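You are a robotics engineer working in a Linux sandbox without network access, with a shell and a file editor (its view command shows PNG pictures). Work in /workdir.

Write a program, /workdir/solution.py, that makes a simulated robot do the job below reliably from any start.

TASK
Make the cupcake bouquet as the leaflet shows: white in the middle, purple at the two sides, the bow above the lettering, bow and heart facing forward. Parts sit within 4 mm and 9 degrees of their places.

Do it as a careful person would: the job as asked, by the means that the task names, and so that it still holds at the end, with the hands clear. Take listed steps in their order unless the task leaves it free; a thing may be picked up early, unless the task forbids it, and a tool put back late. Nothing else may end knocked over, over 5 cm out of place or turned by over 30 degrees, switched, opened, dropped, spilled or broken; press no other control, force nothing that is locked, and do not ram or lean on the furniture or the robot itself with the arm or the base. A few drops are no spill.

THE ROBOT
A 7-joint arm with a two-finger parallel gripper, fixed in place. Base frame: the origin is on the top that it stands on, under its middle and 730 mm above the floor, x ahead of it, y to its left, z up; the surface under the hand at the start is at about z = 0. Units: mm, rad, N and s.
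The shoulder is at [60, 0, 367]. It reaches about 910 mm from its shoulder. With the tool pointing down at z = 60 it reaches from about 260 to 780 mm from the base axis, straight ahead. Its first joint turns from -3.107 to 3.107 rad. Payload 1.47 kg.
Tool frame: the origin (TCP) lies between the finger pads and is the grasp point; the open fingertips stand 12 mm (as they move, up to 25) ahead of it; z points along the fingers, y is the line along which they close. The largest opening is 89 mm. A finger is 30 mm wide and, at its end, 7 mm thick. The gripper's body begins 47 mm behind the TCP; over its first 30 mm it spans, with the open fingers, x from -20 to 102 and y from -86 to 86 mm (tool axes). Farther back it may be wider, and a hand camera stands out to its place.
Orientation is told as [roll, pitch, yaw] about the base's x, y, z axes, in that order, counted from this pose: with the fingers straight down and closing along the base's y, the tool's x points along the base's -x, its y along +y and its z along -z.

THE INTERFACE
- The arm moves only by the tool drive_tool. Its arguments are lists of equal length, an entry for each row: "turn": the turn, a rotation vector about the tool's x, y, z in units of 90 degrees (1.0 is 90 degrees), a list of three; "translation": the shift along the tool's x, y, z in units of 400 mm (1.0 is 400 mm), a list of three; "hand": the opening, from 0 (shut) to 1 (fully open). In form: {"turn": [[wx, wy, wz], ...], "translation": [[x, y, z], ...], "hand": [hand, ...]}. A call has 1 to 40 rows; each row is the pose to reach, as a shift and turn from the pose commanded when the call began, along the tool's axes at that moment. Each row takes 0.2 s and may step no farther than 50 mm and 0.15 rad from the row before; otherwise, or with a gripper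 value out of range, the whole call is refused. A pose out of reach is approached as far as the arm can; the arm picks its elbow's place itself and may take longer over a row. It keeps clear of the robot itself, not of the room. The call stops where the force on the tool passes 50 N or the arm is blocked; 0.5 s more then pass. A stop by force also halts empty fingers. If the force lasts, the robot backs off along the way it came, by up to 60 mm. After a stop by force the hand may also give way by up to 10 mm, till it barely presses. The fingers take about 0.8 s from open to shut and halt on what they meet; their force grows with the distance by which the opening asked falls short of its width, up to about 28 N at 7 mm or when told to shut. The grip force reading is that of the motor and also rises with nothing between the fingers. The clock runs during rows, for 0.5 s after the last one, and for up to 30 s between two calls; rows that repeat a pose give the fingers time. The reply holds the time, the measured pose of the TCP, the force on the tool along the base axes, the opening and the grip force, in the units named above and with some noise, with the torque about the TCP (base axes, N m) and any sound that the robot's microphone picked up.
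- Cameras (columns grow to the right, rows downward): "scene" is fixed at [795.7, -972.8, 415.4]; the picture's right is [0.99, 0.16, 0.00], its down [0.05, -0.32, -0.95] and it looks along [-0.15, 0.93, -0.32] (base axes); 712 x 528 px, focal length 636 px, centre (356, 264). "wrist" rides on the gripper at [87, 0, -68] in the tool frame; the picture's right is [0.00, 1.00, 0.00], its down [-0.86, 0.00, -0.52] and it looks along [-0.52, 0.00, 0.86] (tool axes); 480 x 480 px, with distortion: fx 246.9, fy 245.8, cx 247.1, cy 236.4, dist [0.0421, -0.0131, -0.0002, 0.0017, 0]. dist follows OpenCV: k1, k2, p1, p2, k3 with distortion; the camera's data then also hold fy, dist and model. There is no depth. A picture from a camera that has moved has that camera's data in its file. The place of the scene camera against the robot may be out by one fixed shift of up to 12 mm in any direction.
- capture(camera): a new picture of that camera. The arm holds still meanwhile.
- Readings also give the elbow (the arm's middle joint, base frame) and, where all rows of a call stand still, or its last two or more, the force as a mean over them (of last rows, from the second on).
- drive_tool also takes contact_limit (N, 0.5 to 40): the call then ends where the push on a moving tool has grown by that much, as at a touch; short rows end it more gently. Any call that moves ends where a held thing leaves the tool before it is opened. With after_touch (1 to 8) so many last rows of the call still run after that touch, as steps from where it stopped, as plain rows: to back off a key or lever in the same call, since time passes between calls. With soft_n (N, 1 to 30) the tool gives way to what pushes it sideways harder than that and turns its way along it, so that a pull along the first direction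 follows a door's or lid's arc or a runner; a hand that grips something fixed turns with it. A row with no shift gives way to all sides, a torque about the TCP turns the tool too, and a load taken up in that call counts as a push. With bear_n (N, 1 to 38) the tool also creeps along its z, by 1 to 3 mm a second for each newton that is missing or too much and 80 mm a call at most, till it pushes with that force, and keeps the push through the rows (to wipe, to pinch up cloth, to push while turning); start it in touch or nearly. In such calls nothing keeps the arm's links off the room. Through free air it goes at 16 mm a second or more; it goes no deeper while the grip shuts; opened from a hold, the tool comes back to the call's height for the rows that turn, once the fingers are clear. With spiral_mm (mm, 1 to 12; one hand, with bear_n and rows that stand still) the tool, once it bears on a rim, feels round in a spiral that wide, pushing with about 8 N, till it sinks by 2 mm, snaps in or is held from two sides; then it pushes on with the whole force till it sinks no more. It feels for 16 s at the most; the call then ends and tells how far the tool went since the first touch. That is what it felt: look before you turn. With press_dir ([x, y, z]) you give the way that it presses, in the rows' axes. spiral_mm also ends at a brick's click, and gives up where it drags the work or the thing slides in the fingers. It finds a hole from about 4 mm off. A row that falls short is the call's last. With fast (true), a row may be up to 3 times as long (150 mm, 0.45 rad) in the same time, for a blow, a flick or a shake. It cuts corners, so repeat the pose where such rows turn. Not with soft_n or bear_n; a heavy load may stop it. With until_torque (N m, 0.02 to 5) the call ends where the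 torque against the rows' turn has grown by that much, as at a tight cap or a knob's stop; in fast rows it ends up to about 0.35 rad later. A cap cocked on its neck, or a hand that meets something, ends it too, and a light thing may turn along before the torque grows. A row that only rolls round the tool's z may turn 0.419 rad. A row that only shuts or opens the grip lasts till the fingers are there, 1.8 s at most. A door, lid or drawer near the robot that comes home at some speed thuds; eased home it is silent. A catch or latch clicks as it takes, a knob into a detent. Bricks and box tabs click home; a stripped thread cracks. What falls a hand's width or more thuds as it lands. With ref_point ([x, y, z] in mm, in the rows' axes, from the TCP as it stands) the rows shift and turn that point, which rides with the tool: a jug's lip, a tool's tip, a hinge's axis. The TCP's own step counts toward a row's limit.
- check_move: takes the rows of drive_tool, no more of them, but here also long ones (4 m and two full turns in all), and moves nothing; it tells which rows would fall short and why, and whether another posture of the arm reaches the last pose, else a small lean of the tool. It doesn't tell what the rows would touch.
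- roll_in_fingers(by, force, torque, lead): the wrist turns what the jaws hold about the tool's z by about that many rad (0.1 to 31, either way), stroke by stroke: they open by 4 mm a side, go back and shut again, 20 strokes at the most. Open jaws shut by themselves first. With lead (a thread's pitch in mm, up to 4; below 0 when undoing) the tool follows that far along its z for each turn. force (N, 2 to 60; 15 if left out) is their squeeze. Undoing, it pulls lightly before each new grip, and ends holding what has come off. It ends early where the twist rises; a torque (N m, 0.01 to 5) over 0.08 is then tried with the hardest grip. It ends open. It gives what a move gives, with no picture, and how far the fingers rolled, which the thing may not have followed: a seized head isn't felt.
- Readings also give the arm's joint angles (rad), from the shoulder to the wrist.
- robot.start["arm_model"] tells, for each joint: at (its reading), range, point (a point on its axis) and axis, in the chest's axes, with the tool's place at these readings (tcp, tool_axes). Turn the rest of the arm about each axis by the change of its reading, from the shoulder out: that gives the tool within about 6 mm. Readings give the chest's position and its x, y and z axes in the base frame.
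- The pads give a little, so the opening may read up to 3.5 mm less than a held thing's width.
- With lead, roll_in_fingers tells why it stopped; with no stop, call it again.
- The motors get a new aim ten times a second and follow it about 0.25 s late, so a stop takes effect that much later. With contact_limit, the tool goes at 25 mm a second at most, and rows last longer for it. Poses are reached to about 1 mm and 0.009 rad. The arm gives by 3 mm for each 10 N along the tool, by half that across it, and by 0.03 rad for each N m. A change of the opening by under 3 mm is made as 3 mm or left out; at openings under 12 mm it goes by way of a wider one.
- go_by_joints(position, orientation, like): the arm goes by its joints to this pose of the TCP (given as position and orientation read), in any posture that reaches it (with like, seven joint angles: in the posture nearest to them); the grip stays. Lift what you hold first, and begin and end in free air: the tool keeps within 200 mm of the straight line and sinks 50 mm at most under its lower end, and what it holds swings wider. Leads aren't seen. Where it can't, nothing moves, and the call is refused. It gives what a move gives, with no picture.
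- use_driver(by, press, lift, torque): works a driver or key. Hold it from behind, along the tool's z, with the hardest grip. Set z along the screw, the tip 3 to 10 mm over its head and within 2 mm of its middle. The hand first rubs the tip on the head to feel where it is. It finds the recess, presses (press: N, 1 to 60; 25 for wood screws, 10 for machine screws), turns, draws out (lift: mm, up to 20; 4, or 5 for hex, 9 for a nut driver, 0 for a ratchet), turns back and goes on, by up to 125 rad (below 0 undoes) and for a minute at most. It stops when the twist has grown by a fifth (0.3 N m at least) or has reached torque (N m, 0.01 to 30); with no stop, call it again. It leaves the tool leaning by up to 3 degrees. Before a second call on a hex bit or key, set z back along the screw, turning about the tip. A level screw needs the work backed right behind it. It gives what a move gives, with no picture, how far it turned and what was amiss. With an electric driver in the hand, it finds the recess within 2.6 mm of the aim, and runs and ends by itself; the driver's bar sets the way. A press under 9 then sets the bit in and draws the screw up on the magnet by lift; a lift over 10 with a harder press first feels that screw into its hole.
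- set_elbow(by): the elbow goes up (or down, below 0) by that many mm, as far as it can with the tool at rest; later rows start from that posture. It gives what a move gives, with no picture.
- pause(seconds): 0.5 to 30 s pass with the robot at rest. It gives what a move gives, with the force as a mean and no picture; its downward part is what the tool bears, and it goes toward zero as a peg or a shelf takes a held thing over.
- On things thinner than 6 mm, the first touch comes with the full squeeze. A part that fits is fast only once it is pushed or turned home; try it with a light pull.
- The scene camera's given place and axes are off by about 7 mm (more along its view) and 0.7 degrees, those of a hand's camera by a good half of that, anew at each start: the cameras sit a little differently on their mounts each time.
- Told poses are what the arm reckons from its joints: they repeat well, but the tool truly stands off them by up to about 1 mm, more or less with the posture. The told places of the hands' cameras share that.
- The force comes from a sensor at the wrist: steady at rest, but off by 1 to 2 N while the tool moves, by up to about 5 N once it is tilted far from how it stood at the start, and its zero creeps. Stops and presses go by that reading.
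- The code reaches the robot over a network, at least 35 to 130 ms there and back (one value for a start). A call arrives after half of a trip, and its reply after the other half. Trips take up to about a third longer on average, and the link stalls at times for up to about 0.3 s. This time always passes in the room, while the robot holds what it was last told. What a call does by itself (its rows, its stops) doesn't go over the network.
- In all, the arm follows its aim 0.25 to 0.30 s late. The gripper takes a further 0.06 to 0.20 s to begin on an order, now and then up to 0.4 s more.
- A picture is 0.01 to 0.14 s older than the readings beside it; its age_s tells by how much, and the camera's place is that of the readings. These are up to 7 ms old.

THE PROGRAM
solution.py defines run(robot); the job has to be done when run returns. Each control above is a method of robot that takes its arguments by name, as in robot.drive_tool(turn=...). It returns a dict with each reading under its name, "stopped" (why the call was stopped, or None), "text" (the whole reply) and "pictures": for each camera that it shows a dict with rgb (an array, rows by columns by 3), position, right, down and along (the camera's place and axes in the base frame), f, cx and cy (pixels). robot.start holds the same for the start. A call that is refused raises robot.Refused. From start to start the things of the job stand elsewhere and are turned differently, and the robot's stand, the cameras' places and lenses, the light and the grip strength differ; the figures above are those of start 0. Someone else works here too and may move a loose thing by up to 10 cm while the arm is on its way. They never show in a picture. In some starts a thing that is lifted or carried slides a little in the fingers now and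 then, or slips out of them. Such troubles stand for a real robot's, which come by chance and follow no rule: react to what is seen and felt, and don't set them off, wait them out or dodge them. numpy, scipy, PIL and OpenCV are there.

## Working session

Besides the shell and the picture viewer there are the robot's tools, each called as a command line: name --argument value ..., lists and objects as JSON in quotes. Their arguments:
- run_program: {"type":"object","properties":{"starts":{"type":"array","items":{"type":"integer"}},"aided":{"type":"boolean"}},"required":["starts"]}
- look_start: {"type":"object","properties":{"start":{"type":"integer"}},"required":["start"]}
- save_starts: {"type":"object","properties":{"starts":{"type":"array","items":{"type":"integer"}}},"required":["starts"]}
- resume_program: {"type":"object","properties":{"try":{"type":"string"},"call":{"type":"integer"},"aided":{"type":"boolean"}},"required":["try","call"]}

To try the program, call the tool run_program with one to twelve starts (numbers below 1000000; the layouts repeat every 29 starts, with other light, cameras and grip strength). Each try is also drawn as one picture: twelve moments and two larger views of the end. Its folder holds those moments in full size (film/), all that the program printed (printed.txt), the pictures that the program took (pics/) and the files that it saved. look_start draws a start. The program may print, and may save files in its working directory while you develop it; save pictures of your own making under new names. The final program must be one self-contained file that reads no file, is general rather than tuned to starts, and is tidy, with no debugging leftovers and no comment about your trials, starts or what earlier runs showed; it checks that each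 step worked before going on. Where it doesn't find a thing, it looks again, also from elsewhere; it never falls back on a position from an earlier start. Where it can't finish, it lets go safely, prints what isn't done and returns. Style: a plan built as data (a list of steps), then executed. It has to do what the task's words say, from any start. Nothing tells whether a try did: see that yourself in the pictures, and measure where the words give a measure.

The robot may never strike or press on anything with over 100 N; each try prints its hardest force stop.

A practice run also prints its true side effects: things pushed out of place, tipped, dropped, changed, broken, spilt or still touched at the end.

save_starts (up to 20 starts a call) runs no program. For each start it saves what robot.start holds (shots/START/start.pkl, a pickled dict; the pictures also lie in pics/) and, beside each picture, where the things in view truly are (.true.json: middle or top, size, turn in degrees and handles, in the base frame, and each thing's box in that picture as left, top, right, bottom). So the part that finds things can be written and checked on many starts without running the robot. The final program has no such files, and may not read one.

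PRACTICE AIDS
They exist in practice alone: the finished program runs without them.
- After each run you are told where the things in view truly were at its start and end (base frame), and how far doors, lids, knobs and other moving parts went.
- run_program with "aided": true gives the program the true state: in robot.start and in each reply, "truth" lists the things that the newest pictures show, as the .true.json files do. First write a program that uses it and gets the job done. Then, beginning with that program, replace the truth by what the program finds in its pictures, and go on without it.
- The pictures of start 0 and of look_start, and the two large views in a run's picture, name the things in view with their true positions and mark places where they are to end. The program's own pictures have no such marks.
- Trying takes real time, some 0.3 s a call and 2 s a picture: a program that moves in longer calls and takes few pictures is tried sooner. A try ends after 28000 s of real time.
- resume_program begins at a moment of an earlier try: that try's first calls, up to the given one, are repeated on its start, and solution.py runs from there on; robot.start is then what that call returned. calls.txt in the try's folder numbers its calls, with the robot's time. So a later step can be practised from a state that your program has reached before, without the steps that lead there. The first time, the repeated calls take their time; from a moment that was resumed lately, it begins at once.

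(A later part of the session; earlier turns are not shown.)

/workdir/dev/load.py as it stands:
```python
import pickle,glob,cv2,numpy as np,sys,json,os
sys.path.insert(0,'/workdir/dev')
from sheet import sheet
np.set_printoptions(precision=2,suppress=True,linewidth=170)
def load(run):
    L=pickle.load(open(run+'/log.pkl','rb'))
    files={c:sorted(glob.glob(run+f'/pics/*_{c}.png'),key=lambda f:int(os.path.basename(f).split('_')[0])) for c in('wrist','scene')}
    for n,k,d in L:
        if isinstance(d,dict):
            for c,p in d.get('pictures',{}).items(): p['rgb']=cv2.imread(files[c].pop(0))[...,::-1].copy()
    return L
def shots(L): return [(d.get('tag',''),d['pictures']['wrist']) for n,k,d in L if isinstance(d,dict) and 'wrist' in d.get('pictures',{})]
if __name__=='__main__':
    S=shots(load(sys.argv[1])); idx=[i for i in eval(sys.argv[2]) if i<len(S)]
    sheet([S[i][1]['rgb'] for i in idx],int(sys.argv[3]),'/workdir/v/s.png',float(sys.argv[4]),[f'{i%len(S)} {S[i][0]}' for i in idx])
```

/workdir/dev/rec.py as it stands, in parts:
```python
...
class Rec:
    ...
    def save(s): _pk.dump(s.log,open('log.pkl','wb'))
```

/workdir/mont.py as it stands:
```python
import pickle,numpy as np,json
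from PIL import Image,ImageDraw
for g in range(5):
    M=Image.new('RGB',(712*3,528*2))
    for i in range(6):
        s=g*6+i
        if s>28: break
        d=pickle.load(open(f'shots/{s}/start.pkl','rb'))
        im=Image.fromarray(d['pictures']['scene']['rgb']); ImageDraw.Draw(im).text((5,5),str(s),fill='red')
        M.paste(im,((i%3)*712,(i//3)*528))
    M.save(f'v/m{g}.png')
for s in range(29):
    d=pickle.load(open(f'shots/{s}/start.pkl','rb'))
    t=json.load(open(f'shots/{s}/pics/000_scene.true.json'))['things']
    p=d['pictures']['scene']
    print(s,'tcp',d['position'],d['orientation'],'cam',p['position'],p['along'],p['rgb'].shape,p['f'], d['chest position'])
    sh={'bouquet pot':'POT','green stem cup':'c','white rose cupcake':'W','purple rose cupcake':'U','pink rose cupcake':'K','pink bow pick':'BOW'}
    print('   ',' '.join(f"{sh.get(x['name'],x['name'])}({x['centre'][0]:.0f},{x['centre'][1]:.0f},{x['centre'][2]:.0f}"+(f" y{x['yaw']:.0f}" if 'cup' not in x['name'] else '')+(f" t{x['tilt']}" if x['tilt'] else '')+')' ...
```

run_program --starts '[256,257,258,259,260,261,262,265,268,269,270,271]' --aided false

```text
start 256: the program ran to its end; ended at 714 s after 535 calls; force stops 0; side effects: none; picture: runs/077_start256/film.png
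truly, at the start (base frame, mm): bouquet pot middle [298.0, 211.0, 59.0], turned -96.0 degrees; green stem cup middle [124.0, 502.0, 19.0], turned 87.0 degrees; green stem cup middle [102.0, 370.0, 19.0], turned -91.0 degrees; green stem cup middle [405.0, 522.0, 29.0], turned -89.0 degrees; green stem cup middle [332.0, 452.0, 29.0], turned -89.0 degrees; green stem cup middle [102.0, 275.0, 19.0], turned -91.0 degrees; green stem cup middle [407.0, 382.0, 29.0], turned -89.0 degrees; green stem cup middle [406.0, 452.0, 29.0], turned -89.0 degrees; white rose cupcake middle [234.0, -39.0, 28.0], turned 177.0 degrees; purple rose cupcake middle [404.0, -108.0, 24.0], turned 10.0 degrees; pink rose cupcake middle [237.0, 31.0, 28.0], turned -89.0 degrees; pink rose cupcake middle [272.0, -234.0, 26.0], turned 172.0 degrees; purple rose cupcake middle [361.0, 55.0, 26.0], turned 73.0 degrees; pink rose cupcake middle [230.0, -108.0, 28.0], turned 52.0 degrees; pink rose cupcake middle [439.0, -29.0, 24.0], turned 80.0 degrees; pink bow pick middle [405.0, 592.0, 55.0], turned -89.0 degrees
truly, at the end (base frame, mm): bouquet pot middle [298.0, 211.0, 59.0], turned -96.0 degrees; green stem cup middle [355.0, 172.0, 99.0], turned 10.0 degrees; green stem cup middle [241.0, 184.0, 99.0], turned -45.0 degrees; green stem cup middle [248.0, 250.0, 99.0], turned -133.0 degrees; green stem cup middle [362.0, 238.0, 99.0], turned -38.0 degrees; green stem cup middle [301.0, 211.0, 117.0], turned -113.0 degrees; green stem cup middle [294.0, 145.0, 99.0], turned -171.0 degrees; green stem cup middle [308.0, 277.0, 99.0], turned -46.0 degrees; white rose cupcake middle [301.0, 210.0, 145.0], turned -116.0 degrees; purple rose cupcake middle [293.0, 132.0, 124.0], turned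 61.0 degrees; pink rose cupcake middle [228.0, 179.0, 124.0], turned 32.0 degrees; pink rose cupcake middle [375.0, 243.0, 124.0], turned -53.0 degrees; purple rose cupcake middle [310.0, 290.0, 124.0], turned 100.0 degrees; pink rose cupcake middle [237.0, 258.0, 124.0], turned -176.0 degrees; pink rose cupcake middle [366.0, 164.0, 124.0], turned 143.0 degrees; pink bow pick middle [205.0, 221.0, 112.0], turned -96.0 degrees

start 257: the program ran to its end; ended at 687 s after 513 calls; force stops 0; side effects: none; picture: runs/077_start257/film.png
truly, at the start (base frame, mm): bouquet pot middle [297.0, -334.0, 59.0], turned -179.0 degrees; green stem cup middle [284.0, 151.0, 27.0], turned -6.0 degrees; green stem cup middle [196.0, 68.0, 19.0], turned 2.0 degrees; green stem cup middle [396.0, 27.0, 29.0], turned -79.0 degrees; green stem cup middle [110.0, -159.0, 19.0], turned 45.0 degrees; green stem cup middle [194.0, -172.0, 19.0], turned -3.0 degrees; green stem cup middle [458.0, -253.0, 19.0], turned 76.0 degrees; green stem cup middle [409.0, -42.0, 29.0], turned -79.0 degrees; white rose cupcake middle [208.0, -537.0, 28.0], turned 169.0 degrees; purple rose cupcake middle [384.0, -603.0, 24.0], turned -96.0 degrees; pink rose cupcake middle [221.0, -469.0, 28.0], turned -97.0 degrees; pink rose cupcake middle [217.0, -730.0, 26.0], turned 79.0 degrees; purple rose cupcake middle [383.0, -520.0, 24.0], turned -90.0 degrees; pink rose cupcake middle [194.0, -606.0, 28.0], turned 44.0 degrees; pink rose cupcake middle [280.0, -552.0, 28.0], turned 91.0 degrees; pink bow pick middle [383.0, 96.0, 55.0], turned -79.0 degrees
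truly, at the end (base frame, mm): bouquet pot middle [297.0, -334.0, 59.0], turned -179.0 degrees; green stem cup middle [363.0, -336.0, 99.0], turned -140.0 degrees; green stem cup middle [297.0, -337.0, 117.0], turned -65.0 degrees; green stem cup middle [331.0, -394.0, 99.0], turned -29.0 degrees; green stem cup middle [263.0, -280.0, 99.0], turned 129.0 degrees; green stem cup middle [329.0, -279.0, 99.0], turned -32.0 degrees; green stem cup middle [231.0, -338.0, 99.0], turned 53.0 degrees; green stem cup middle [264.0, -395.0, 99.0], turned -59.0 degrees; white rose cupcake middle [296.0, -336.0, 145.0], turned -175.0 degrees; purple rose cupcake middle [217.0, -338.0, 124.0], turned -132.0 degrees; pink rose cupcake middle [338.0, -406.0, 124.0], turned -54.0 degrees; pink rose cupcake middle [255.0, -269.0, 124.0], turned -69.0 degrees; purple rose cupcake middle [377.0, -335.0, 124.0], turned -66.0 degrees; pink rose cupcake middle [258.0, -407.0, 124.0], turned 14.0 degrees; pink rose cupcake middle [336.0, -268.0, 124.0], turned 177.0 degrees; pink bow pick middle [294.0, -240.0, 112.0], turned -178.0 degrees

start 258: the program ran to its end; ended at 774 s after 571 calls; force stops 0; side effects: none; picture: runs/077_start258/film.png
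truly, at the start (base frame, mm): bouquet pot middle [330.0, 131.0, 59.0], turned -39.0 degrees; green stem cup middle [554.0, 430.0, 19.0], turned -167.0 degrees; green stem cup middle [662.0, 304.0, 29.0], turned -152.0 degrees; green stem cup middle [696.0, 239.0, 29.0], turned -152.0 degrees; green stem cup middle [464.0, 318.0, 19.0], turned -33.0 degrees; green stem cup middle [508.0, 123.0, 19.0], turned 42.0 degrees; green stem cup middle [572.0, 173.0, 29.0], turned -152.0 degrees; green stem cup middle [634.0, 206.0, 29.0], turned -152.0 degrees; white rose cupcake middle [227.0, -123.0, 28.0], turned 137.0 degrees; purple rose cupcake middle [212.0, -269.0, 28.0], turned 172.0 degrees; pink rose cupcake middle [275.0, -72.0, 28.0], turned -129.0 degrees; pink rose cupcake middle [131.0, -225.0, 28.0], turned -82.0 degrees; purple rose cupcake middle [402.0, -27.0, 24.0], turned 89.0 degrees; pink rose cupcake middle [179.0, -174.0, 28.0], turned 12.0 degrees; pink rose cupcake middle [385.0, -137.0, 26.0], turned 169.0 degrees; pink bow pick middle [758.0, 271.0, 55.0], turned -152.0 degrees
truly, at the end (base frame, mm): bouquet pot middle [330.0, 131.0, 59.0], turned -39.0 degrees; green stem cup middle [383.0, 92.0, 99.0], turned 142.0 degrees; green stem cup middle [270.0, 110.0, 99.0], turned 138.0 degrees; green stem cup middle [332.0, 133.0, 117.0], turned 111.0 degrees; green stem cup middle [394.0, 157.0, 99.0], turned 20.0 degrees; green stem cup middle [280.0, 176.0, 99.0], turned 63.0 degrees; green stem cup middle [342.0, 199.0, 99.0], turned 168.0 degrees; green stem cup middle [321.0, 68.0, 99.0], turned 148.0 degrees; white rose cupcake middle [331.0, 133.0, 145.0], turned 174.0 degrees; purple rose cupcake middle [270.0, 184.0, 124.0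], turned -80.0 degrees; pink rose cupcake middle [407.0, 162.0, 124.0], turned -58.0 degrees; pink rose cupcake middle [257.0, 106.0, 124.0], turned 55.0 degrees; purple rose cupcake middle [394.0, 83.0, 124.0], turned 125.0 degrees; pink rose cupcake middle [319.0, 55.0, 124.0], turned 76.0 degrees; pink rose cupcake middle [345.0, 213.0, 124.0], turned -91.0 degrees; pink bow pick middle [270.0, 59.0, 112.0], turned -40.0 degrees

start 259: the program ran to its end; ended at 672 s after 502 calls; force stops 0; side effects: none; picture: runs/077_start259/film.png
truly, at the start (base frame, mm): bouquet pot middle [455.0, -124.0, 59.0], turned 148.0 degrees; green stem cup middle [169.0, -4.0, 19.0], turned -71.0 degrees; green stem cup middle [297.0, 215.0, 29.0], turned -58.0 degrees; green stem cup middle [360.0, 254.0, 29.0], turned -58.0 degrees; green stem cup middle [248.0, 44.0, 19.0], turned 40.0 degrees; green stem cup middle [333.0, 4.0, 19.0], turned -37.0 degrees; green stem cup middle [492.0, 142.0, 15.0], turned -157.0 degrees; green stem cup middle [397.0, 195.0, 29.0], turned -58.0 degrees; white rose cupcake middle [595.0, -325.0, 28.0], turned -131.0 degrees; purple rose cupcake middle [697.0, -316.0, 28.0], turned -84.0 degrees; pink rose cupcake middle [543.0, -279.0, 28.0], turned -37.0 degrees; pink rose cupcake middle [701.0, -417.0, 28.0], turned 10.0 degrees; purple rose cupcake middle [663.0, -140.0, 24.0], turned 128.0 degrees; pink rose cupcake middle [648.0, -371.0, 28.0], turned 104.0 degrees; pink rose cupcake middle [763.0, -177.0, 24.0], turned 27.0 degrees; pink bow pick middle [323.0, 314.0, 55.0], turned -58.0 degrees
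truly, at the end (base frame, mm): bouquet pot middle [455.0, -124.0, 59.0], turned 148.0 degrees; green stem cup middle [453.0, -126.0, 117.0], turned -100.0 degrees; green stem cup middle [451.0, -193.0, 99.0], turned -118.0 degrees; green stem cup middle [510.0, -161.0, 99.0], turned -30.0 degrees; green stem cup middle [455.0, -60.0, 99.0], turned 24.0 degrees; green stem cup middle [396.0, -92.0, 99.0], turned -25.0 degrees; green stem cup middle [511.0, -95.0, 99.0], turned 149.0 degrees; green stem cup middle [395.0, -158.0, 99.0], turned -68.0 degrees; white rose cupcake middle [451.0, -126.0, 145.0], turned -116.0 degrees; purple rose cupcake middle [385.0, -85.0, 124.0], turned 53.0 degrees; pink rose cupcake middle [451.0, -206.0, 124.0], turned -77.0 degrees; pink rose cupcake middle [456.0, -46.0, 124.0], turned 130.0 degrees; purple rose cupcake middle [521.0, -168.0, 124.0], turned 109.0 degrees; pink rose cupcake middle [383.0, -164.0, 124.0], turned 54.0 degrees; pink rose cupcake middle [523.0, -88.0, 124.0], turned 76.0 degrees; pink bow pick middle [504.0, -43.0, 112.0], turned 148.0 degrees

start 260: the program ran to its end; ended at 736 s after 556 calls; force stops 0; side effects: none; picture: runs/077_start260/film.png
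truly, at the start (base frame, mm): bouquet pot middle [440.0, 197.0, 59.0], turned -1.0 degrees; green stem cup middle [321.0, 643.0, 27.0], turned 22.0 degrees; green stem cup middle [116.0, 371.0, 19.0], turned 173.0 degrees; green stem cup middle [390.0, 530.0, 29.0], turned -82.0 degrees; green stem cup middle [326.0, 451.0, 29.0], turned -82.0 degrees; green stem cup middle [201.0, 214.0, 19.0], turned -147.0 degrees; green stem cup middle [409.0, 392.0, 29.0], turned -82.0 degrees; green stem cup middle [400.0, 461.0, 29.0], turned -82.0 degrees; white rose cupcake middle [181.0, -57.0, 28.0], turned -169.0 degrees; purple rose cupcake middle [499.0, -147.0, 24.0], turned 149.0 degrees; pink rose cupcake middle [168.0, 12.0, 28.0], turned -75.0 degrees; pink rose cupcake middle [208.0, -194.0, 28.0], turned -28.0 degrees; purple rose cupcake middle [441.0, 43.0, 24.0], turned -48.0 degrees; pink rose cupcake middle [194.0, -125.0, 28.0], turned 66.0 degrees; pink rose cupcake middle [266.0, -86.0, 28.0], turned 178.0 degrees; pink bow pick middle [381.0, 600.0, 55.0], turned -82.0 degrees
truly, at the end (base frame, mm): bouquet pot middle [441.0, 197.0, 59.0], turned -1.0 degrees; green stem cup middle [440.0, 200.0, 117.0], turned -97.0 degrees; green stem cup middle [406.0, 143.0, 99.0], turned 98.0 degrees; green stem cup middle [507.0, 199.0, 99.0], turned -138.0 degrees; green stem cup middle [374.0, 201.0, 99.0], turned -133.0 degrees; green stem cup middle [473.0, 142.0, 99.0], turned -176.0 degrees; green stem cup middle [475.0, 257.0, 99.0], turned -39.0 degrees; green stem cup middle [409.0, 258.0, 99.0], turned -97.0 degrees; white rose cupcake middle [439.0, 200.0, 145.0], turned -121.0 degrees; purple rose cupcake middle [521.0, 199.0, 124.0], turned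 173.0 degrees; pink rose cupcake middle [479.0, 130.0, 124.0], turned -49.0 degrees; pink rose cupcake middle [403.0, 271.0, 124.0], turned 63.0 degrees; purple rose cupcake middle [361.0, 202.0, 124.0], turned 61.0 degrees; pink rose cupcake middle [400.0, 132.0, 124.0], turned 178.0 degrees; pink rose cupcake middle [482.0, 268.0, 124.0], turned -169.0 degrees; pink bow pick middle [439.0, 103.0, 112.0], turned -1.0 degrees

start 261: the program ran to its end; ended at 684 s after 519 calls; force stops 0; side effects: none; picture: runs/077_start261/film.png
truly, at the start (base frame, mm): bouquet pot middle [533.0, -34.0, 59.0], turned -42.0 degrees; green stem cup middle [156.0, 225.0, 27.0], turned -65.0 degrees; green stem cup middle [195.0, 69.0, 19.0], turned 160.0 degrees; green stem cup middle [329.0, 173.0, 29.0], turned -45.0 degrees; green stem cup middle [264.0, 7.0, 19.0], turned 113.0 degrees; green stem cup middle [355.0, -27.0, 15.0], turned 151.0 degrees; green stem cup middle [601.0, 147.0, 19.0], turned 73.0 degrees; green stem cup middle [378.0, 124.0, 29.0], turned -45.0 degrees; white rose cupcake middle [616.0, -304.0, 28.0], turned -149.0 degrees; purple rose cupcake middle [760.0, -113.0, 24.0], turned 64.0 degrees; pink rose cupcake middle [580.0, -244.0, 28.0], turned -55.0 degrees; pink rose cupcake middle [791.0, -420.0, 26.0], turned -169.0 degrees; purple rose cupcake middle [650.0, -174.0, 28.0], turned 1.0 degrees; pink rose cupcake middle [652.0, -364.0, 28.0], turned 86.0 degrees; pink rose cupcake middle [680.0, -266.0, 28.0], turned 133.0 degrees; pink bow pick middle [279.0, 223.0, 55.0], turned -45.0 degrees
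truly, at the end (base frame, mm): bouquet pot middle [533.0, -34.0, 59.0], turned -42.0 degrees; green stem cup middle [535.0, -32.0, 117.0], turned -157.0 degrees; green stem cup middle [473.0, -52.0, 99.0], turned 175.0 degrees; green stem cup middle [550.0, 33.0, 99.0], turned -41.0 degrees; green stem cup middle [486.0, 13.0, 99.0], turned 103.0 degrees; green stem cup middle [522.0, -97.0, 99.0], turned -103.0 degrees; green stem cup middle [585.0, -76.0, 99.0], turned 29.0 degrees; green stem cup middle [599.0, -11.0, 99.0], turned -86.0 degrees; white rose cupcake middle [535.0, -32.0, 145.0], turned -132.0 degrees; purple rose cupcake middle [595.0, -85.0, 124.0], turned 29.0 degrees; pink rose cupcake middle [553.0, 47.0, 124.0], turned 0.0 degrees; pink rose cupcake middle [519.0, -110.0, 124.0], turned -102.0 degrees; purple rose cupcake middle [476.0, 22.0, 124.0], turned 74.0 degrees; pink rose cupcake middle [611.0, -7.0, 124.0], turned 149.0 degrees; pink rose cupcake middle [460.0, -56.0, 124.0], turned 66.0 degrees; pink bow pick middle [471.0, -104.0, 112.0], turned -42.0 degrees

start 262: the program ran to its end; ended at 728 s after 550 calls; force stops 0; side effects: none; picture: runs/077_start262/film.png
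truly, at the start (base frame, mm): bouquet pot middle [382.0, -24.0, 59.0], turned -45.0 degrees; green stem cup middle [573.0, 358.0, 19.0], turned -8.0 degrees; green stem cup middle [421.0, 176.0, 19.0], turned 39.0 degrees; green stem cup middle [633.0, 131.0, 29.0], turned -135.0 degrees; green stem cup middle [531.0, 134.0, 29.0], turned -135.0 degrees; green stem cup middle [482.0, 84.0, 29.0], turned -135.0 degrees; green stem cup middle [604.0, -50.0, 19.0], turned -116.0 degrees; green stem cup middle [583.0, 81.0, 29.0], turned -135.0 degrees; white rose cupcake middle [135.0, -184.0, 28.0], turned 151.0 degrees; purple rose cupcake middle [160.0, -315.0, 28.0], turned -8.0 degrees; pink rose cupcake middle [169.0, -123.0, 28.0], turned -115.0 degrees; pink rose cupcake middle [67.0, -307.0, 28.0], turned -68.0 degrees; purple rose cupcake middle [430.0, -259.0, 24.0], turned -61.0 degrees; pink rose cupcake middle [101.0, -246.0, 28.0], turned 26.0 degrees; pink rose cupcake middle [200.0, -220.0, 28.0], turned 73.0 degrees; pink bow pick middle [682.0, 180.0, 55.0], turned -135.0 degrees
truly, at the end (base frame, mm): bouquet pot middle [382.0, -24.0, 59.0], turned -45.0 degrees; green stem cup middle [448.0, -5.0, 99.0], turned 43.0 degrees; green stem cup middle [337.0, 25.0, 99.0], turned 41.0 degrees; green stem cup middle [385.0, -22.0, 117.0], turned -165.0 degrees; green stem cup middle [320.0, -39.0, 99.0], turned -156.0 degrees; green stem cup middle [431.0, -69.0, 99.0], turned -178.0 degrees; green stem cup middle [401.0, 42.0, 99.0], turned -134.0 degrees; green stem cup middle [367.0, -86.0, 99.0], turned -169.0 degrees; white rose cupcake middle [384.0, -22.0, 145.0], turned -146.0 degrees; purple rose cupcake middle [328.0, 35.0, 124.0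], turned 86.0 degrees; pink rose cupcake middle [364.0, -99.0, 124.0], turned -118.0 degrees; pink rose cupcake middle [405.0, 55.0, 124.0], turned 24.0 degrees; purple rose cupcake middle [440.0, -79.0, 124.0], turned -74.0 degrees; pink rose cupcake middle [307.0, -43.0, 124.0], turned 67.0 degrees; pink rose cupcake middle [462.0, -2.0, 124.0], turned 137.0 degrees; pink bow pick middle [316.0, -91.0, 112.0], turned -45.0 degrees

start 265: the program ran to its end; ended at 849 s after 632 calls; force stops 0; side effects: none; picture: runs/077_start265/film.png
truly, at the start (base frame, mm): bouquet pot middle [317.0, 241.0, 59.0], turned -79.0 degrees; green stem cup middle [158.0, 710.0, 27.0], turned 109.0 degrees; green stem cup middle [109.0, 639.0, 20.0], turned -135.0 degrees; green stem cup middle [196.0, 551.0, 29.0], turned -105.0 degrees; green stem cup middle [91.0, 546.0, 27.0], turned -34.0 degrees; green stem cup middle [160.0, 274.0, 19.0], turned 88.0 degrees; green stem cup middle [321.0, 385.0, 19.0], turned 178.0 degrees; green stem cup middle [349.0, 466.0, 19.0], turned -129.0 degrees; purple rose cupcake middle [267.0, -73.0, 28.0], turned -130.0 degrees; pink rose cupcake middle [66.0, 247.0, 24.0], turned 154.0 degrees; purple rose cupcake middle [261.0, 66.0, 28.0], turned 11.0 degrees; pink rose cupcake middle [193.0, -77.0, 28.0], turned 58.0 degrees; pink rose cupcake middle [264.0, -4.0, 28.0], turned 105.0 degrees; pink bow pick middle [214.0, 619.0, 55.0], turned -105.0 degrees; red heart pick middle [234.0, 691.0, 76.0], turned -105.0 degrees; leaflet middle [534.0, -119.0, 133.0], turned -74.0 degrees
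truly, at the end (base frame, mm): bouquet pot middle [317.0, 241.0, 59.0], turned -79.0 degrees; green stem cup middle [270.0, 198.0, 99.0], turned -75.0 degrees; green stem cup middle [321.0, 241.0, 117.0], turned 53.0 degrees; green stem cup middle [371.0, 284.0, 99.0], turned -50.0 degrees; green stem cup middle [258.0, 263.0, 99.0], turned -44.0 degrees; green stem cup middle [308.0, 306.0, 99.0], turned 38.0 degrees; green stem cup middle [333.0, 176.0, 99.0], turned 163.0 degrees; green stem cup middle [383.0, 219.0, 99.0], turned -134.0 degrees; white rose cupcake middle [321.0, 240.0, 145.0], turned -109.0 degrees; purple rose cupcake middle [305.0, 320.0, 124.0], turned -63.0 degrees; pink rose cupcake middle [397.0, 215.0, 124.0], turned 116.0 degrees; pink rose cupcake middle [382.0, 293.0, 124.0], turned 33.0 degrees; purple rose cupcake middle [335.0, 163.0, 124.0], turned 11.0 degrees; pink rose cupcake middle [260.0, 188.0, 124.0], turned 154.0 degrees; pink rose cupcake middle [245.0, 267.0, 124.0], turned -170.0 degrees; pink bow pick middle [225.0, 224.0, 112.0], turned -80.0 degrees

start 268: the program ran to its end; ended at 688 s after 498 calls; force stops 0; side effects: none; picture: runs/077_start268/film.png
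truly, at the start (base frame, mm): bouquet pot middle [339.0, 144.0, 59.0], turned -121.0 degrees; green stem cup middle [608.0, 414.0, 29.0], turned -125.0 degrees; green stem cup middle [567.0, 357.0, 29.0], turned -125.0 degrees; green stem cup middle [699.0, 198.0, 19.0], turned -161.0 degrees; green stem cup middle [527.0, 300.0, 29.0], turned -125.0 degrees; green stem cup middle [486.0, 242.0, 29.0], turned -125.0 degrees; green stem cup middle [478.0, -3.0, 19.0], turned 3.0 degrees; green stem cup middle [646.0, 122.0, 19.0], turned 18.0 degrees; white rose cupcake middle [216.0, -87.0, 28.0], turned 126.0 degrees; purple rose cupcake middle [185.0, -229.0, 28.0], turned -144.0 degrees; pink rose cupcake middle [273.0, -46.0, 28.0], turned -140.0 degrees; pink rose cupcake middle [102.0, -168.0, 28.0], turned -93.0 degrees; purple rose cupcake middle [539.0, -78.0, 24.0], turned 150.0 degrees; pink rose cupcake middle [159.0, -127.0, 28.0], turned 1.0 degrees; pink rose cupcake middle [311.0, -128.0, 28.0], turned 174.0 degrees; pink bow pick middle [668.0, 371.0, 55.0], turned -125.0 degrees
truly, at the end (base frame, mm): bouquet pot middle [339.0, 144.0, 59.0], turned -121.0 degrees; green stem cup middle [342.0, 142.0, 117.0], turned 142.0 degrees; green stem cup middle [408.0, 141.0, 99.0], turned -117.0 degrees; green stem cup middle [307.0, 85.0, 99.0], turned -66.0 degrees; green stem cup middle [375.0, 199.0, 99.0], turned -87.0 degrees; green stem cup middle [309.0, 200.0, 99.0], turned -126.0 degrees; green stem cup middle [275.0, 143.0, 99.0], turned 88.0 degrees; green stem cup middle [374.0, 84.0, 99.0], turned 22.0 degrees; white rose cupcake middle [342.0, 142.0, 145.0], turned 180.0 degrees; purple rose cupcake middle [300.0, 74.0, 124.0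], turned -92.0 degrees; pink rose cupcake middle [379.0, 72.0, 124.0], turned -124.0 degrees; pink rose cupcake middle [303.0, 212.0, 124.0], turned 42.0 degrees; purple rose cupcake middle [383.0, 211.0, 124.0], turned -137.0 degrees; pink rose cupcake middle [261.0, 144.0, 124.0], turned 74.0 degrees; pink rose cupcake middle [422.0, 141.0, 124.0], turned -103.0 degrees; pink bow pick middle [258.0, 192.0, 112.0], turned -121.0 degrees

start 269: the program ran to its end; ended at 784 s after 565 calls; force stops 0; side effects: none; picture: runs/077_start269/film.png
truly, at the start (base frame, mm): bouquet pot middle [403.0, 106.0, 59.0], turned 82.0 degrees; green stem cup middle [307.0, 569.0, 27.0], turned -34.0 degrees; green stem cup middle [98.0, 359.0, 19.0], turned 149.0 degrees; green stem cup middle [404.0, 443.0, 29.0], turned -83.0 degrees; green stem cup middle [339.0, 365.0, 29.0], turned -83.0 degrees; green stem cup middle [250.0, 180.0, 19.0], turned -118.0 degrees; green stem cup middle [420.0, 304.0, 29.0], turned -83.0 degrees; green stem cup middle [412.0, 374.0, 29.0], turned -83.0 degrees; white rose cupcake middle [183.0, -107.0, 28.0], turned 179.0 degrees; purple rose cupcake middle [509.0, -223.0, 24.0], turned 129.0 degrees; pink rose cupcake middle [184.0, -37.0, 28.0], turned -87.0 degrees; pink rose cupcake middle [181.0, -247.0, 28.0], turned -40.0 degrees; purple rose cupcake middle [258.0, -38.0, 28.0], turned 7.0 degrees; pink rose cupcake middle [182.0, -177.0, 28.0], turned 54.0 degrees; pink rose cupcake middle [438.0, -84.0, 24.0], turned 175.0 degrees; pink bow pick middle [395.0, 513.0, 55.0], turned -83.0 degrees
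truly, at the end (base frame, mm): bouquet pot middle [403.0, 106.0, 59.0], turned 82.0 degrees; green stem cup middle [409.0, 172.0, 99.0], turned -49.0 degrees; green stem cup middle [461.0, 131.0, 99.0], turned 15.0 degrees; green stem cup middle [452.0, 65.0, 99.0], turned -132.0 degrees; green stem cup middle [338.0, 81.0, 99.0], turned -119.0 degrees; green stem cup middle [399.0, 107.0, 117.0], turned -153.0 degrees; green stem cup middle [347.0, 147.0, 99.0], turned -129.0 degrees; green stem cup middle [390.0, 41.0, 99.0], turned 179.0 degrees; white rose cupcake middle [399.0, 107.0, 145.0], turned -144.0 degrees; purple rose cupcake middle [389.0, 27.0, 124.0], turned 106.0 degrees; pink rose cupcake middle [474.0, 136.0, 124.0], turned -69.0 degrees; pink rose cupcake middle [337.0, 156.0, 124.0], turned 77.0 degrees; purple rose cupcake middle [411.0, 186.0, 124.0], turned 20.0 degrees; pink rose cupcake middle [325.0, 76.0, 124.0], turned 130.0 degrees; pink rose cupcake middle [463.0, 56.0, 124.0], turned 154.0 degrees; pink bow pick middle [496.0, 94.0, 112.0], turned 83.0 degrees

start 270: the program ran to its end; ended at 665 s after 507 calls; force stops 0; side effects: none; picture: runs/077_start270/film.png
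truly, at the start (base frame, mm): bouquet pot middle [459.0, -31.0, 59.0], turned 37.0 degrees; green stem cup middle [664.0, 306.0, 29.0], turned -137.0 degrees; green stem cup middle [612.0, 258.0, 29.0], turned -137.0 degrees; green stem cup middle [793.0, 21.0, 19.0], turned 86.0 degrees; green stem cup middle [561.0, 210.0, 29.0], turned -137.0 degrees; green stem cup middle [510.0, 162.0, 29.0], turned -137.0 degrees; green stem cup middle [560.0, 108.0, 29.0], turned -137.0 degrees; green stem cup middle [641.0, 47.0, 19.0], turned -127.0 degrees; white rose cupcake middle [232.0, -147.0, 28.0], turned 140.0 degrees; purple rose cupcake middle [355.0, -421.0, 24.0], turned -42.0 degrees; pink rose cupcake middle [277.0, -93.0, 28.0], turned -126.0 degrees; pink rose cupcake middle [143.0, -255.0, 28.0], turned -79.0 degrees; purple rose cupcake middle [350.0, -126.0, 28.0], turned 61.0 degrees; pink rose cupcake middle [187.0, -201.0, 28.0], turned 15.0 degrees; pink rose cupcake middle [438.0, -236.0, 24.0], turned -106.0 degrees; pink bow pick middle [714.0, 251.0, 55.0], turned -137.0 degrees
truly, at the end (base frame, mm): bouquet pot middle [459.0, -31.0, 59.0], turned 37.0 degrees; green stem cup middle [518.0, -54.0, 99.0], turned 175.0 degrees; green stem cup middle [448.0, 38.0, 99.0], turned -170.0 degrees; green stem cup middle [456.0, -29.0, 117.0], turned 135.0 degrees; green stem cup middle [395.0, -3.0, 99.0], turned -117.0 degrees; green stem cup middle [465.0, -94.0, 99.0], turned -175.0 degrees; green stem cup middle [404.0, -69.0, 99.0], turned -160.0 degrees; green stem cup middle [509.0, 12.0, 99.0], turned -106.0 degrees; white rose cupcake middle [456.0, -29.0, 145.0], turned 162.0 degrees; purple rose cupcake middle [520.0, 21.0, 124.0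], turned 81.0 degrees; pink rose cupcake middle [530.0, -59.0, 124.0], turned -116.0 degrees; pink rose cupcake middle [445.0, 51.0, 124.0], turned 33.0 degrees; purple rose cupcake middle [393.0, -77.0, 124.0], turned 86.0 degrees; pink rose cupcake middle [466.0, -108.0, 124.0], turned 94.0 degrees; pink rose cupcake middle [383.0, 3.0, 124.0], turned -28.0 degrees; pink bow pick middle [515.0, -106.0, 112.0], turned 37.0 degrees

start 271: the program ran to its end; ended at 644 s after 492 calls; force stops 0; side effects: none; picture: runs/077_start271/film.png
truly, at the start (base frame, mm): bouquet pot middle [466.0, -189.0, 59.0], turned 176.0 degrees; green stem cup middle [701.0, -86.0, 19.0], turned 19.0 degrees; green stem cup middle [740.0, -181.0, 29.0], turned -180.0 degrees; green stem cup middle [740.0, -255.0, 29.0], turned -180.0 degrees; green stem cup middle [670.0, -181.0, 29.0], turned -180.0 degrees; green stem cup middle [600.0, -181.0, 29.0], turned -180.0 degrees; green stem cup middle [600.0, -255.0, 29.0], turned -180.0 degrees; green stem cup middle [559.0, -353.0, 19.0], turned 117.0 degrees; white rose cupcake middle [194.0, -248.0, 28.0], turned 63.0 degrees; purple rose cupcake middle [98.0, -283.0, 28.0], turned 110.0 degrees; pink rose cupcake middle [376.0, -43.0, 24.0], turned 7.0 degrees; pink rose cupcake middle [69.0, -185.0, 28.0], turned -156.0 degrees; purple rose cupcake middle [222.0, -346.0, 28.0], turned -109.0 degrees; pink rose cupcake middle [131.0, -217.0, 28.0], turned -62.0 degrees; pink rose cupcake middle [160.0, -314.0, 28.0], turned -15.0 degrees; pink bow pick middle [810.0, -255.0, 55.0], turned -180.0 degrees
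truly, at the end (base frame, mm): bouquet pot middle [466.0, -190.0, 59.0], turned 176.0 degrees; green stem cup middle [503.0, -137.0, 99.0], turned -31.0 degrees; green stem cup middle [437.0, -133.0, 99.0], turned 83.0 degrees; green stem cup middle [466.0, -192.0, 117.0], turned -138.0 degrees; green stem cup middle [532.0, -197.0, 99.0], turned -149.0 degrees; green stem cup middle [429.0, -248.0, 99.0], turned 133.0 degrees; green stem cup middle [400.0, -188.0, 99.0], turned -177.0 degrees; green stem cup middle [495.0, -252.0, 99.0], turned 146.0 degrees; white rose cupcake middle [465.0, -192.0, 145.0], turned 77.0 degrees; purple rose cupcake middle [386.0, -188.0, 124.0], turned 135.0 degrees; pink rose cupcake middle [422.0, -259.0, 124.0], turned -19.0 degrees; pink rose cupcake middle [431.0, -120.0, 124.0], turned -116.0 degrees; purple rose cupcake middle [546.0, -198.0, 124.0], turned -80.0 degrees; pink rose cupcake middle [510.0, -126.0, 124.0], turned -44.0 degrees; pink rose cupcake middle [500.0, -265.0, 124.0], turned 93.0 degrees; pink bow pick middle [473.0, -96.0, 112.0], turned 176.0 degrees
```

```bash
cd /workdir && wc -c runs/077_start*/printed.txt && ls runs/077_start256 runs/077_start256/film && ls runs/077_start256/pics | tail -4 && cat dev/mont.py && ls dev
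```

```text
0 runs/077_start256/printed.txt
0 runs/077_start257/printed.txt
0 runs/077_start258/printed.txt
0 runs/077_start259/printed.txt
0 runs/077_start260/printed.txt
0 runs/077_start261/printed.txt
0 runs/077_start262/printed.txt
0 runs/077_start265/printed.txt
0 runs/077_start268/printed.txt
0 runs/077_start269/printed.txt
0 runs/077_start270/printed.txt
0 runs/077_start271/printed.txt
0 total
runs/077_start256:
calls.txt
film
film.png
pics
printed.txt
solution.py

runs/077_start256/film:
00_0s.png
01_25s.png
02_83s.png
03_107s.png
04_139s.png
05_174s.png
06_231s.png
07_286s.png
08_356s.png
09_447s.png
10_583s.png
11_714s.png
578_wrist.json
578_wrist.png
580_wrist.json
580_wrist.png
import sys,glob
from PIL import Image,ImageDraw
run=sys.argv[1]; idx=[int(x) for x in sys.argv[2].split(',')]; crop=eval(sys.argv[3]) if len(sys.argv)>3 else (0,0,480,480); W=int(sys.argv[4]) if len(sys.argv)>4 else 400
F=sorted(glob.glob(f'/workdir/runs/{run}/pics/*_wrist.png'),key=lambda f:int(f.split('/')[-1].split('_')[0]))
H=W*(crop[3]-crop[1])//(crop[2]-crop[0]); n=min(4,len(idx)); M=Image.new('RGB',(n*W,H*((len(idx)+n-1)//n)))
for k,i in enumerate(idx):
    im=Image.open(F[i]).convert('RGB').crop(crop).resize((W,H),Image.LANCZOS); ImageDraw.Draw(im).text((4,4),f'p{i} '+F[i].split('/')[-1],fill='yellow'); M.paste(im,(k%n*W,k//n*H))
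M.save('/tmp/m.png')
a1.py
a10.py
a11.py
a12.py
a13.py
a14.py
a15.py
a16.py
a17.py
a18.py
a19.py
a2.py
a20.py
a21.py
a21o.py
a22.py
a3.py
a4.py
a5.py
a6.py
a7.py
a8.py
a9.py
b1.py
b2.py
b3.py
b4.py
b5.py
b6.py
base0.py
brief.sh
build.sh
c1.py
c2.py
c3.py
c4.py
calls.py
cam0.py
d1.py
e1.py
e2.py
e3.py
e4.py
e5.py
ed.py
env.py
env_old.py
f1.py
f2.py
f3.py
g1.py
g2.py
g3.py
h1.py
h2.py
h3.py
h4.py
h5.py
h6.py
h7.py
h8.py
k.py
k1.py
k2.py
k3.py
k4.py
k5.py
k6.py
k7.py
k8.py
kin0.py
load.py
log.sh
m1.py
m2.py
m3.py
mkr.py
mkr2.py
mkx.py
mky.py
mkz.sh
mont.py
p1.py
p2.py
r1.py
r2.py
r3.py
r4.py
r5.py
rec.py
rs.sh
s1.py
s2.py
s3.py
s4.py
sheet.py
show.sh
snip_drag.py
snip_drag2.py
snip_lost.py
snip_slide.py
sum.sh
t1.py
t2.py
tr.py
w1.py
w2.py
w3.py
w4.py
w5.py
w6.py
w7.py
w8.py
world0.py
wrap.py
x1.py
x2.py
x3.py
x4.py
x5.py
x6.py
x7.py
x8.py
x_squeeze.py
y1.py
y2.py
y3.py
y4.py
y5.py
y6.py
z1.py
z10.py
z11.py
z12.py
z13.py
z2.py
z3.py
z4.py
z5.py
z6.py
z7.py
z8.py
z9.py
```

```bash
cd /workdir && cat > dev/ends.py <<'E'
import sys,glob
from PIL import Image,ImageDraw
runs=sorted(glob.glob(f'/workdir/runs/{sys.argv[1]}_start*')); k=int(sys.argv[2]) if len(sys.argv)>2 else -1
W=380; M=Image.new('RGB',(4*W,W*((len(runs)+3)//4)))
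for i,r in enumerate(runs):
    F=sorted(glob.glob(r+'/pics/*_wrist.png'),key=lambda f:int(f.split('/')[-1].split('_')[0]))
    im=Image.open(F[k]).convert('RGB').resize((W,W),Image.LANCZOS); ImageDraw.Draw(im).text((4,4),r.split('/')[-1],fill='yellow'); M.paste(im,(i%4*W,i//4*W))
M.save('/tmp/ends.png')
E
python3 dev/ends.py 077 -1; grep -l "HEART" dev/*.py | xargs ls -t | head -5
```

```text
dev/a22.py
dev/a21o.py
dev/env_old.py
dev/a21.py
dev/z11.py
```

View /tmp/ends.png

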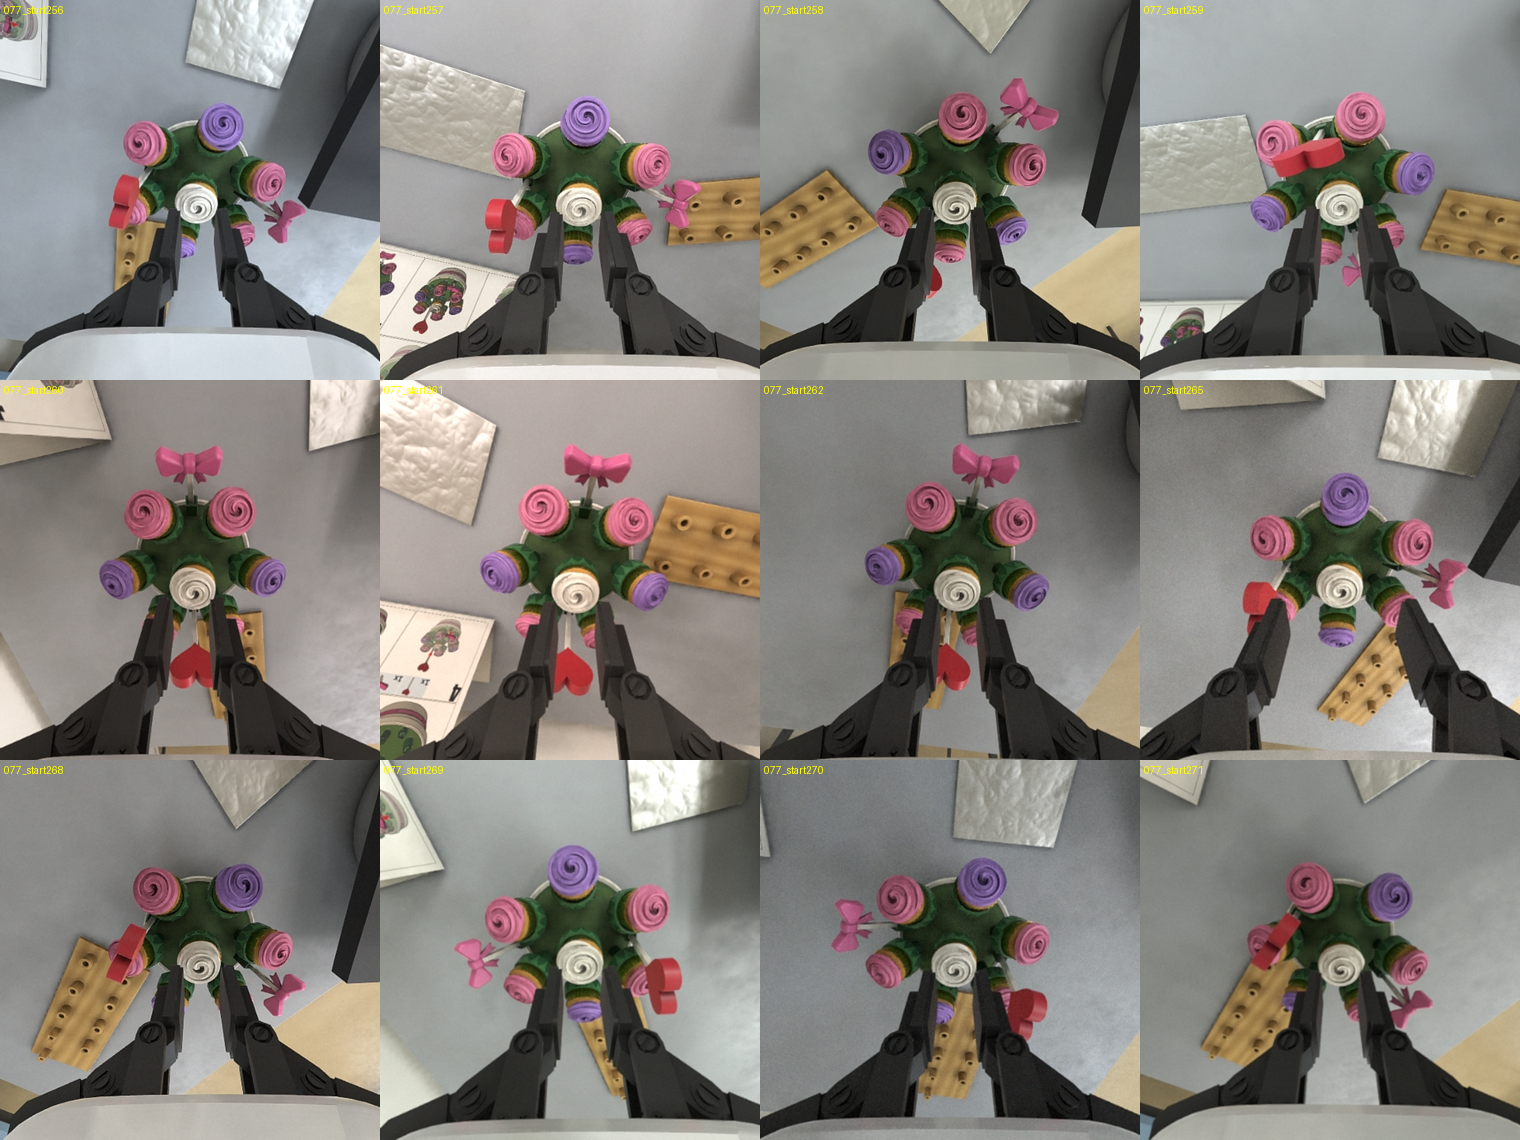

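```bash
cd /workdir && ls -t dev/*.py | head -8 && cat dev/env.py | head -70 && head -c 1500 runs/077_start265/calls.txt
```

```text
dev/ends.py
dev/a22.py
dev/a21o.py
dev/env_old.py
dev/a21.py
dev/a17.py
dev/a20.py
dev/a19.py
import sys,glob,time,os; sys.path.insert(0,'/workdir/dev')
os.environ['OMP_NUM_THREADS']=os.environ['OPENBLAS_NUM_THREADS']='1'
from load import *
for _f in sorted(glob.glob('/workdir/src/*.py')): exec(compile(open(_f).read(),_f,'exec'))
cv2.setNumThreads(1)
def tool_of(d): return pose(d['position'],Rotation.from_euler('xyz',d['orientation']).as_matrix()@DOWN_AXES)
def views_of(run,cal=True):
    L=load(run); d=L[0][2]; mount=inv(tool_of(d))@camera_pose(d['pictures']['wrist']); op=89; V=[]
    if cal is False: lens=lens_from_fingers([p for t,p in shots(L)[:6]],mount)
    else:
        lens=Lens(d['pictures']['wrist'],mount); lens.error=pickle.load(open('/workdir/v/cal.pkl','rb'))[run][0] if cal is True else cal
    for n,k,d in L:
        if not isinstance(d,dict): continue
        op=d.get('opening',op)
        if 'wrist' in d.get('pictures',{}):
            v=View(d['pictures']['wrist'],lens,op); v.tag=d.get('tag',''); v.truth=d.get('truth',[]); v.pic=d['pictures']['wrist']; v.op=op; V.append(v)
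    return lens,V
def draw(v,things,c=None,half=100,k=3,others=[],reach=2,edges=True,gain=1.3):
    u=v.project(np.asarray(c if c is not None else things[0].middle,float)) if half<240 else np.array([240,240.])
    M=np.array([[k,0,-(u[0]-half)*k],[0,k,-(u[1]-half)*k]],float)
    im=cv2.warpAffine(v.pic['rgb']/v.lens.cast*gain+(v.free==0)[...,None]*np.array([0,0,50]),M,(int(2*half*k),)*2,flags=cv2.INTER_CUBIC); im=np.clip(im,0,255).astype(np.uint8)
    def dots(P,col,s):
        for x,y in P@M[:,:2].T+M[:,2]:
            if 0<=x<im.shape[1]-1 and 0<=y<im.shape[0]-1: im[int(y):int(y)+s,int(x):int(x)+s]=col
    for t in things:
        e=find_edges(v,t,[o for o in list(things)+list(others) if o is not t],reach)
        if edges: dots(e.pixels[e.found],(255,255,0),2)
        dots(v.project(apply(t.pose,e.points)),(255,0,0) if t.kind.name not in('heart','bow','pink cupcake') else (0,0,255),2)
    return im
def true_things(V,name): 
    out={}
    for v in V:
        for t in v.truth:
            if name in t['name']: out[tuple(np.round(np.array(t['centre'][:2])/1).tolist())]=t
    res=[]
    for t in out.values():
        if all(norm(np.subtract(t['centre'],r['centre']))>8 for r in res): res.append(t)
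    return res
RUNS=sorted(glob.glob('/workdir/runs/00[78]*'))
_LOG=open(os.devnull,'w')
KINDS={k.name:k for k in (POT,RACK,LEAFLET,CUP,HEART,BOW)+CUPCAKES}
def table_of(w):
    T=Table()
    for n,p in w['things']:
        th=Thing(KINDS[n],p.copy())
        if n in('pot','rack','leaflet'): setattr(T,n,th)
        else: T.loose.append(th)
    T.done=[PLAN[i] for i in w['done']]; return T
def job_views(run):
    L=load(run); d=L[0][2]; mount=inv(tool_of(d))@camera_pose(d['pictures']['wrist']); op=89; V={}
    lens=Lens(d['pictures']['wrist'],mount)
    for i,(n,k,d) in enumerate(L):
        if not isinstance(d,dict): continue
        op=d.get('opening',op)
        if 'wrist' in d.get('pictures',{}):
            w=d.get('world')
            if w and w['error'] is not None: lens.error=w['error']
            V[i]=(d,op)
    def get(i):
        d,op=V[i]; v=View(d['pictures']['wrist'],lens,op); v.tag=d.get('tag',''); v.truth=d.get('truth',[]); v.pic=d['pictures']['wrist']; v.op=op; v.world=d.get('world'); return v
    get.all={i:d.get('tag','') for i,(d,op) in V.items()}; get.L=L; get.lens=lens
    return get
1 1.2 s drive_tool
2 4.9 s go_by_joints
3 6.8 s go_by_joints
4 6.9 s capture
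5 9.4 s go_by_joints
6 9.5 s capture
7 11.2 s go_by_joints
8 11.3 s capture
9 13.8 s go_by_joints
10 13.9 s capture
11 15.8 s go_by_joints
12 15.8 s capture
13 17.7 s go_by_joints
14 17.8 s capture
15 19.4 s go_by_joints
16 19.5 s capture
17 21.7 s go_by_joints
18 21.8 s capture
19 23.2 s go_by_joints
20 23.3 s capture
21 24.8 s go_by_joints
22 24.8 s capture
23 27.1 s go_by_joints
24 27.2 s capture
25 28.6 s go_by_joints
26 28.7 s capture
27 61.5 s go_by_joints
28 61.6 s capture
29 63.9 s go_by_joints
30 64.0 s capture
31 70.1 s go_by_joints
32 70.2 s capture
33 75.8 s drive_tool
34 79.2 s go_by_joints
35 79.3 s capture
36 80.5 s drive_tool
37 82.9 s drive_tool
38 83.0 s capture
39 84.2 s drive_tool
40 85.5 s drive_tool
41 86.7 s pause
42 87.8 s pause
43 89.5 s drive_tool
44 89.6 s capture
45 91.0 s go_by_joints
46 92.0 s go_by_joints
47 93.0 s go_by_joints
48 94.1 s go_by_joints
49 95.1 s go_by_joints
50 95.2 s capture
51 97.5 s drive_tool
52 97.6 s capture
53 99.0 s drive_tool
54 102.4 s drive_tool
55 102.5 s capture
56 103.8 s drive_tool
57 105.7 s drive_tool
58 105.7 s capture
59 108.8 s drive_tool
60 110.7 s go_by_joints
61 110.7 s capture
62 111.8 s drive_tool
63 114.3 s drive_tool
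64 114.4 s capture
65 115.8 s drive_tool
66 117.6 s drive_tool
67 118.8 s pause
68 119.9 s pause
69 121.7 s drive_tool
70 121.8 s capture
71 123.0 s go_by_joints
72 124.1 s go_by_joints
73 125.1 s go_by_joints
74 12
```

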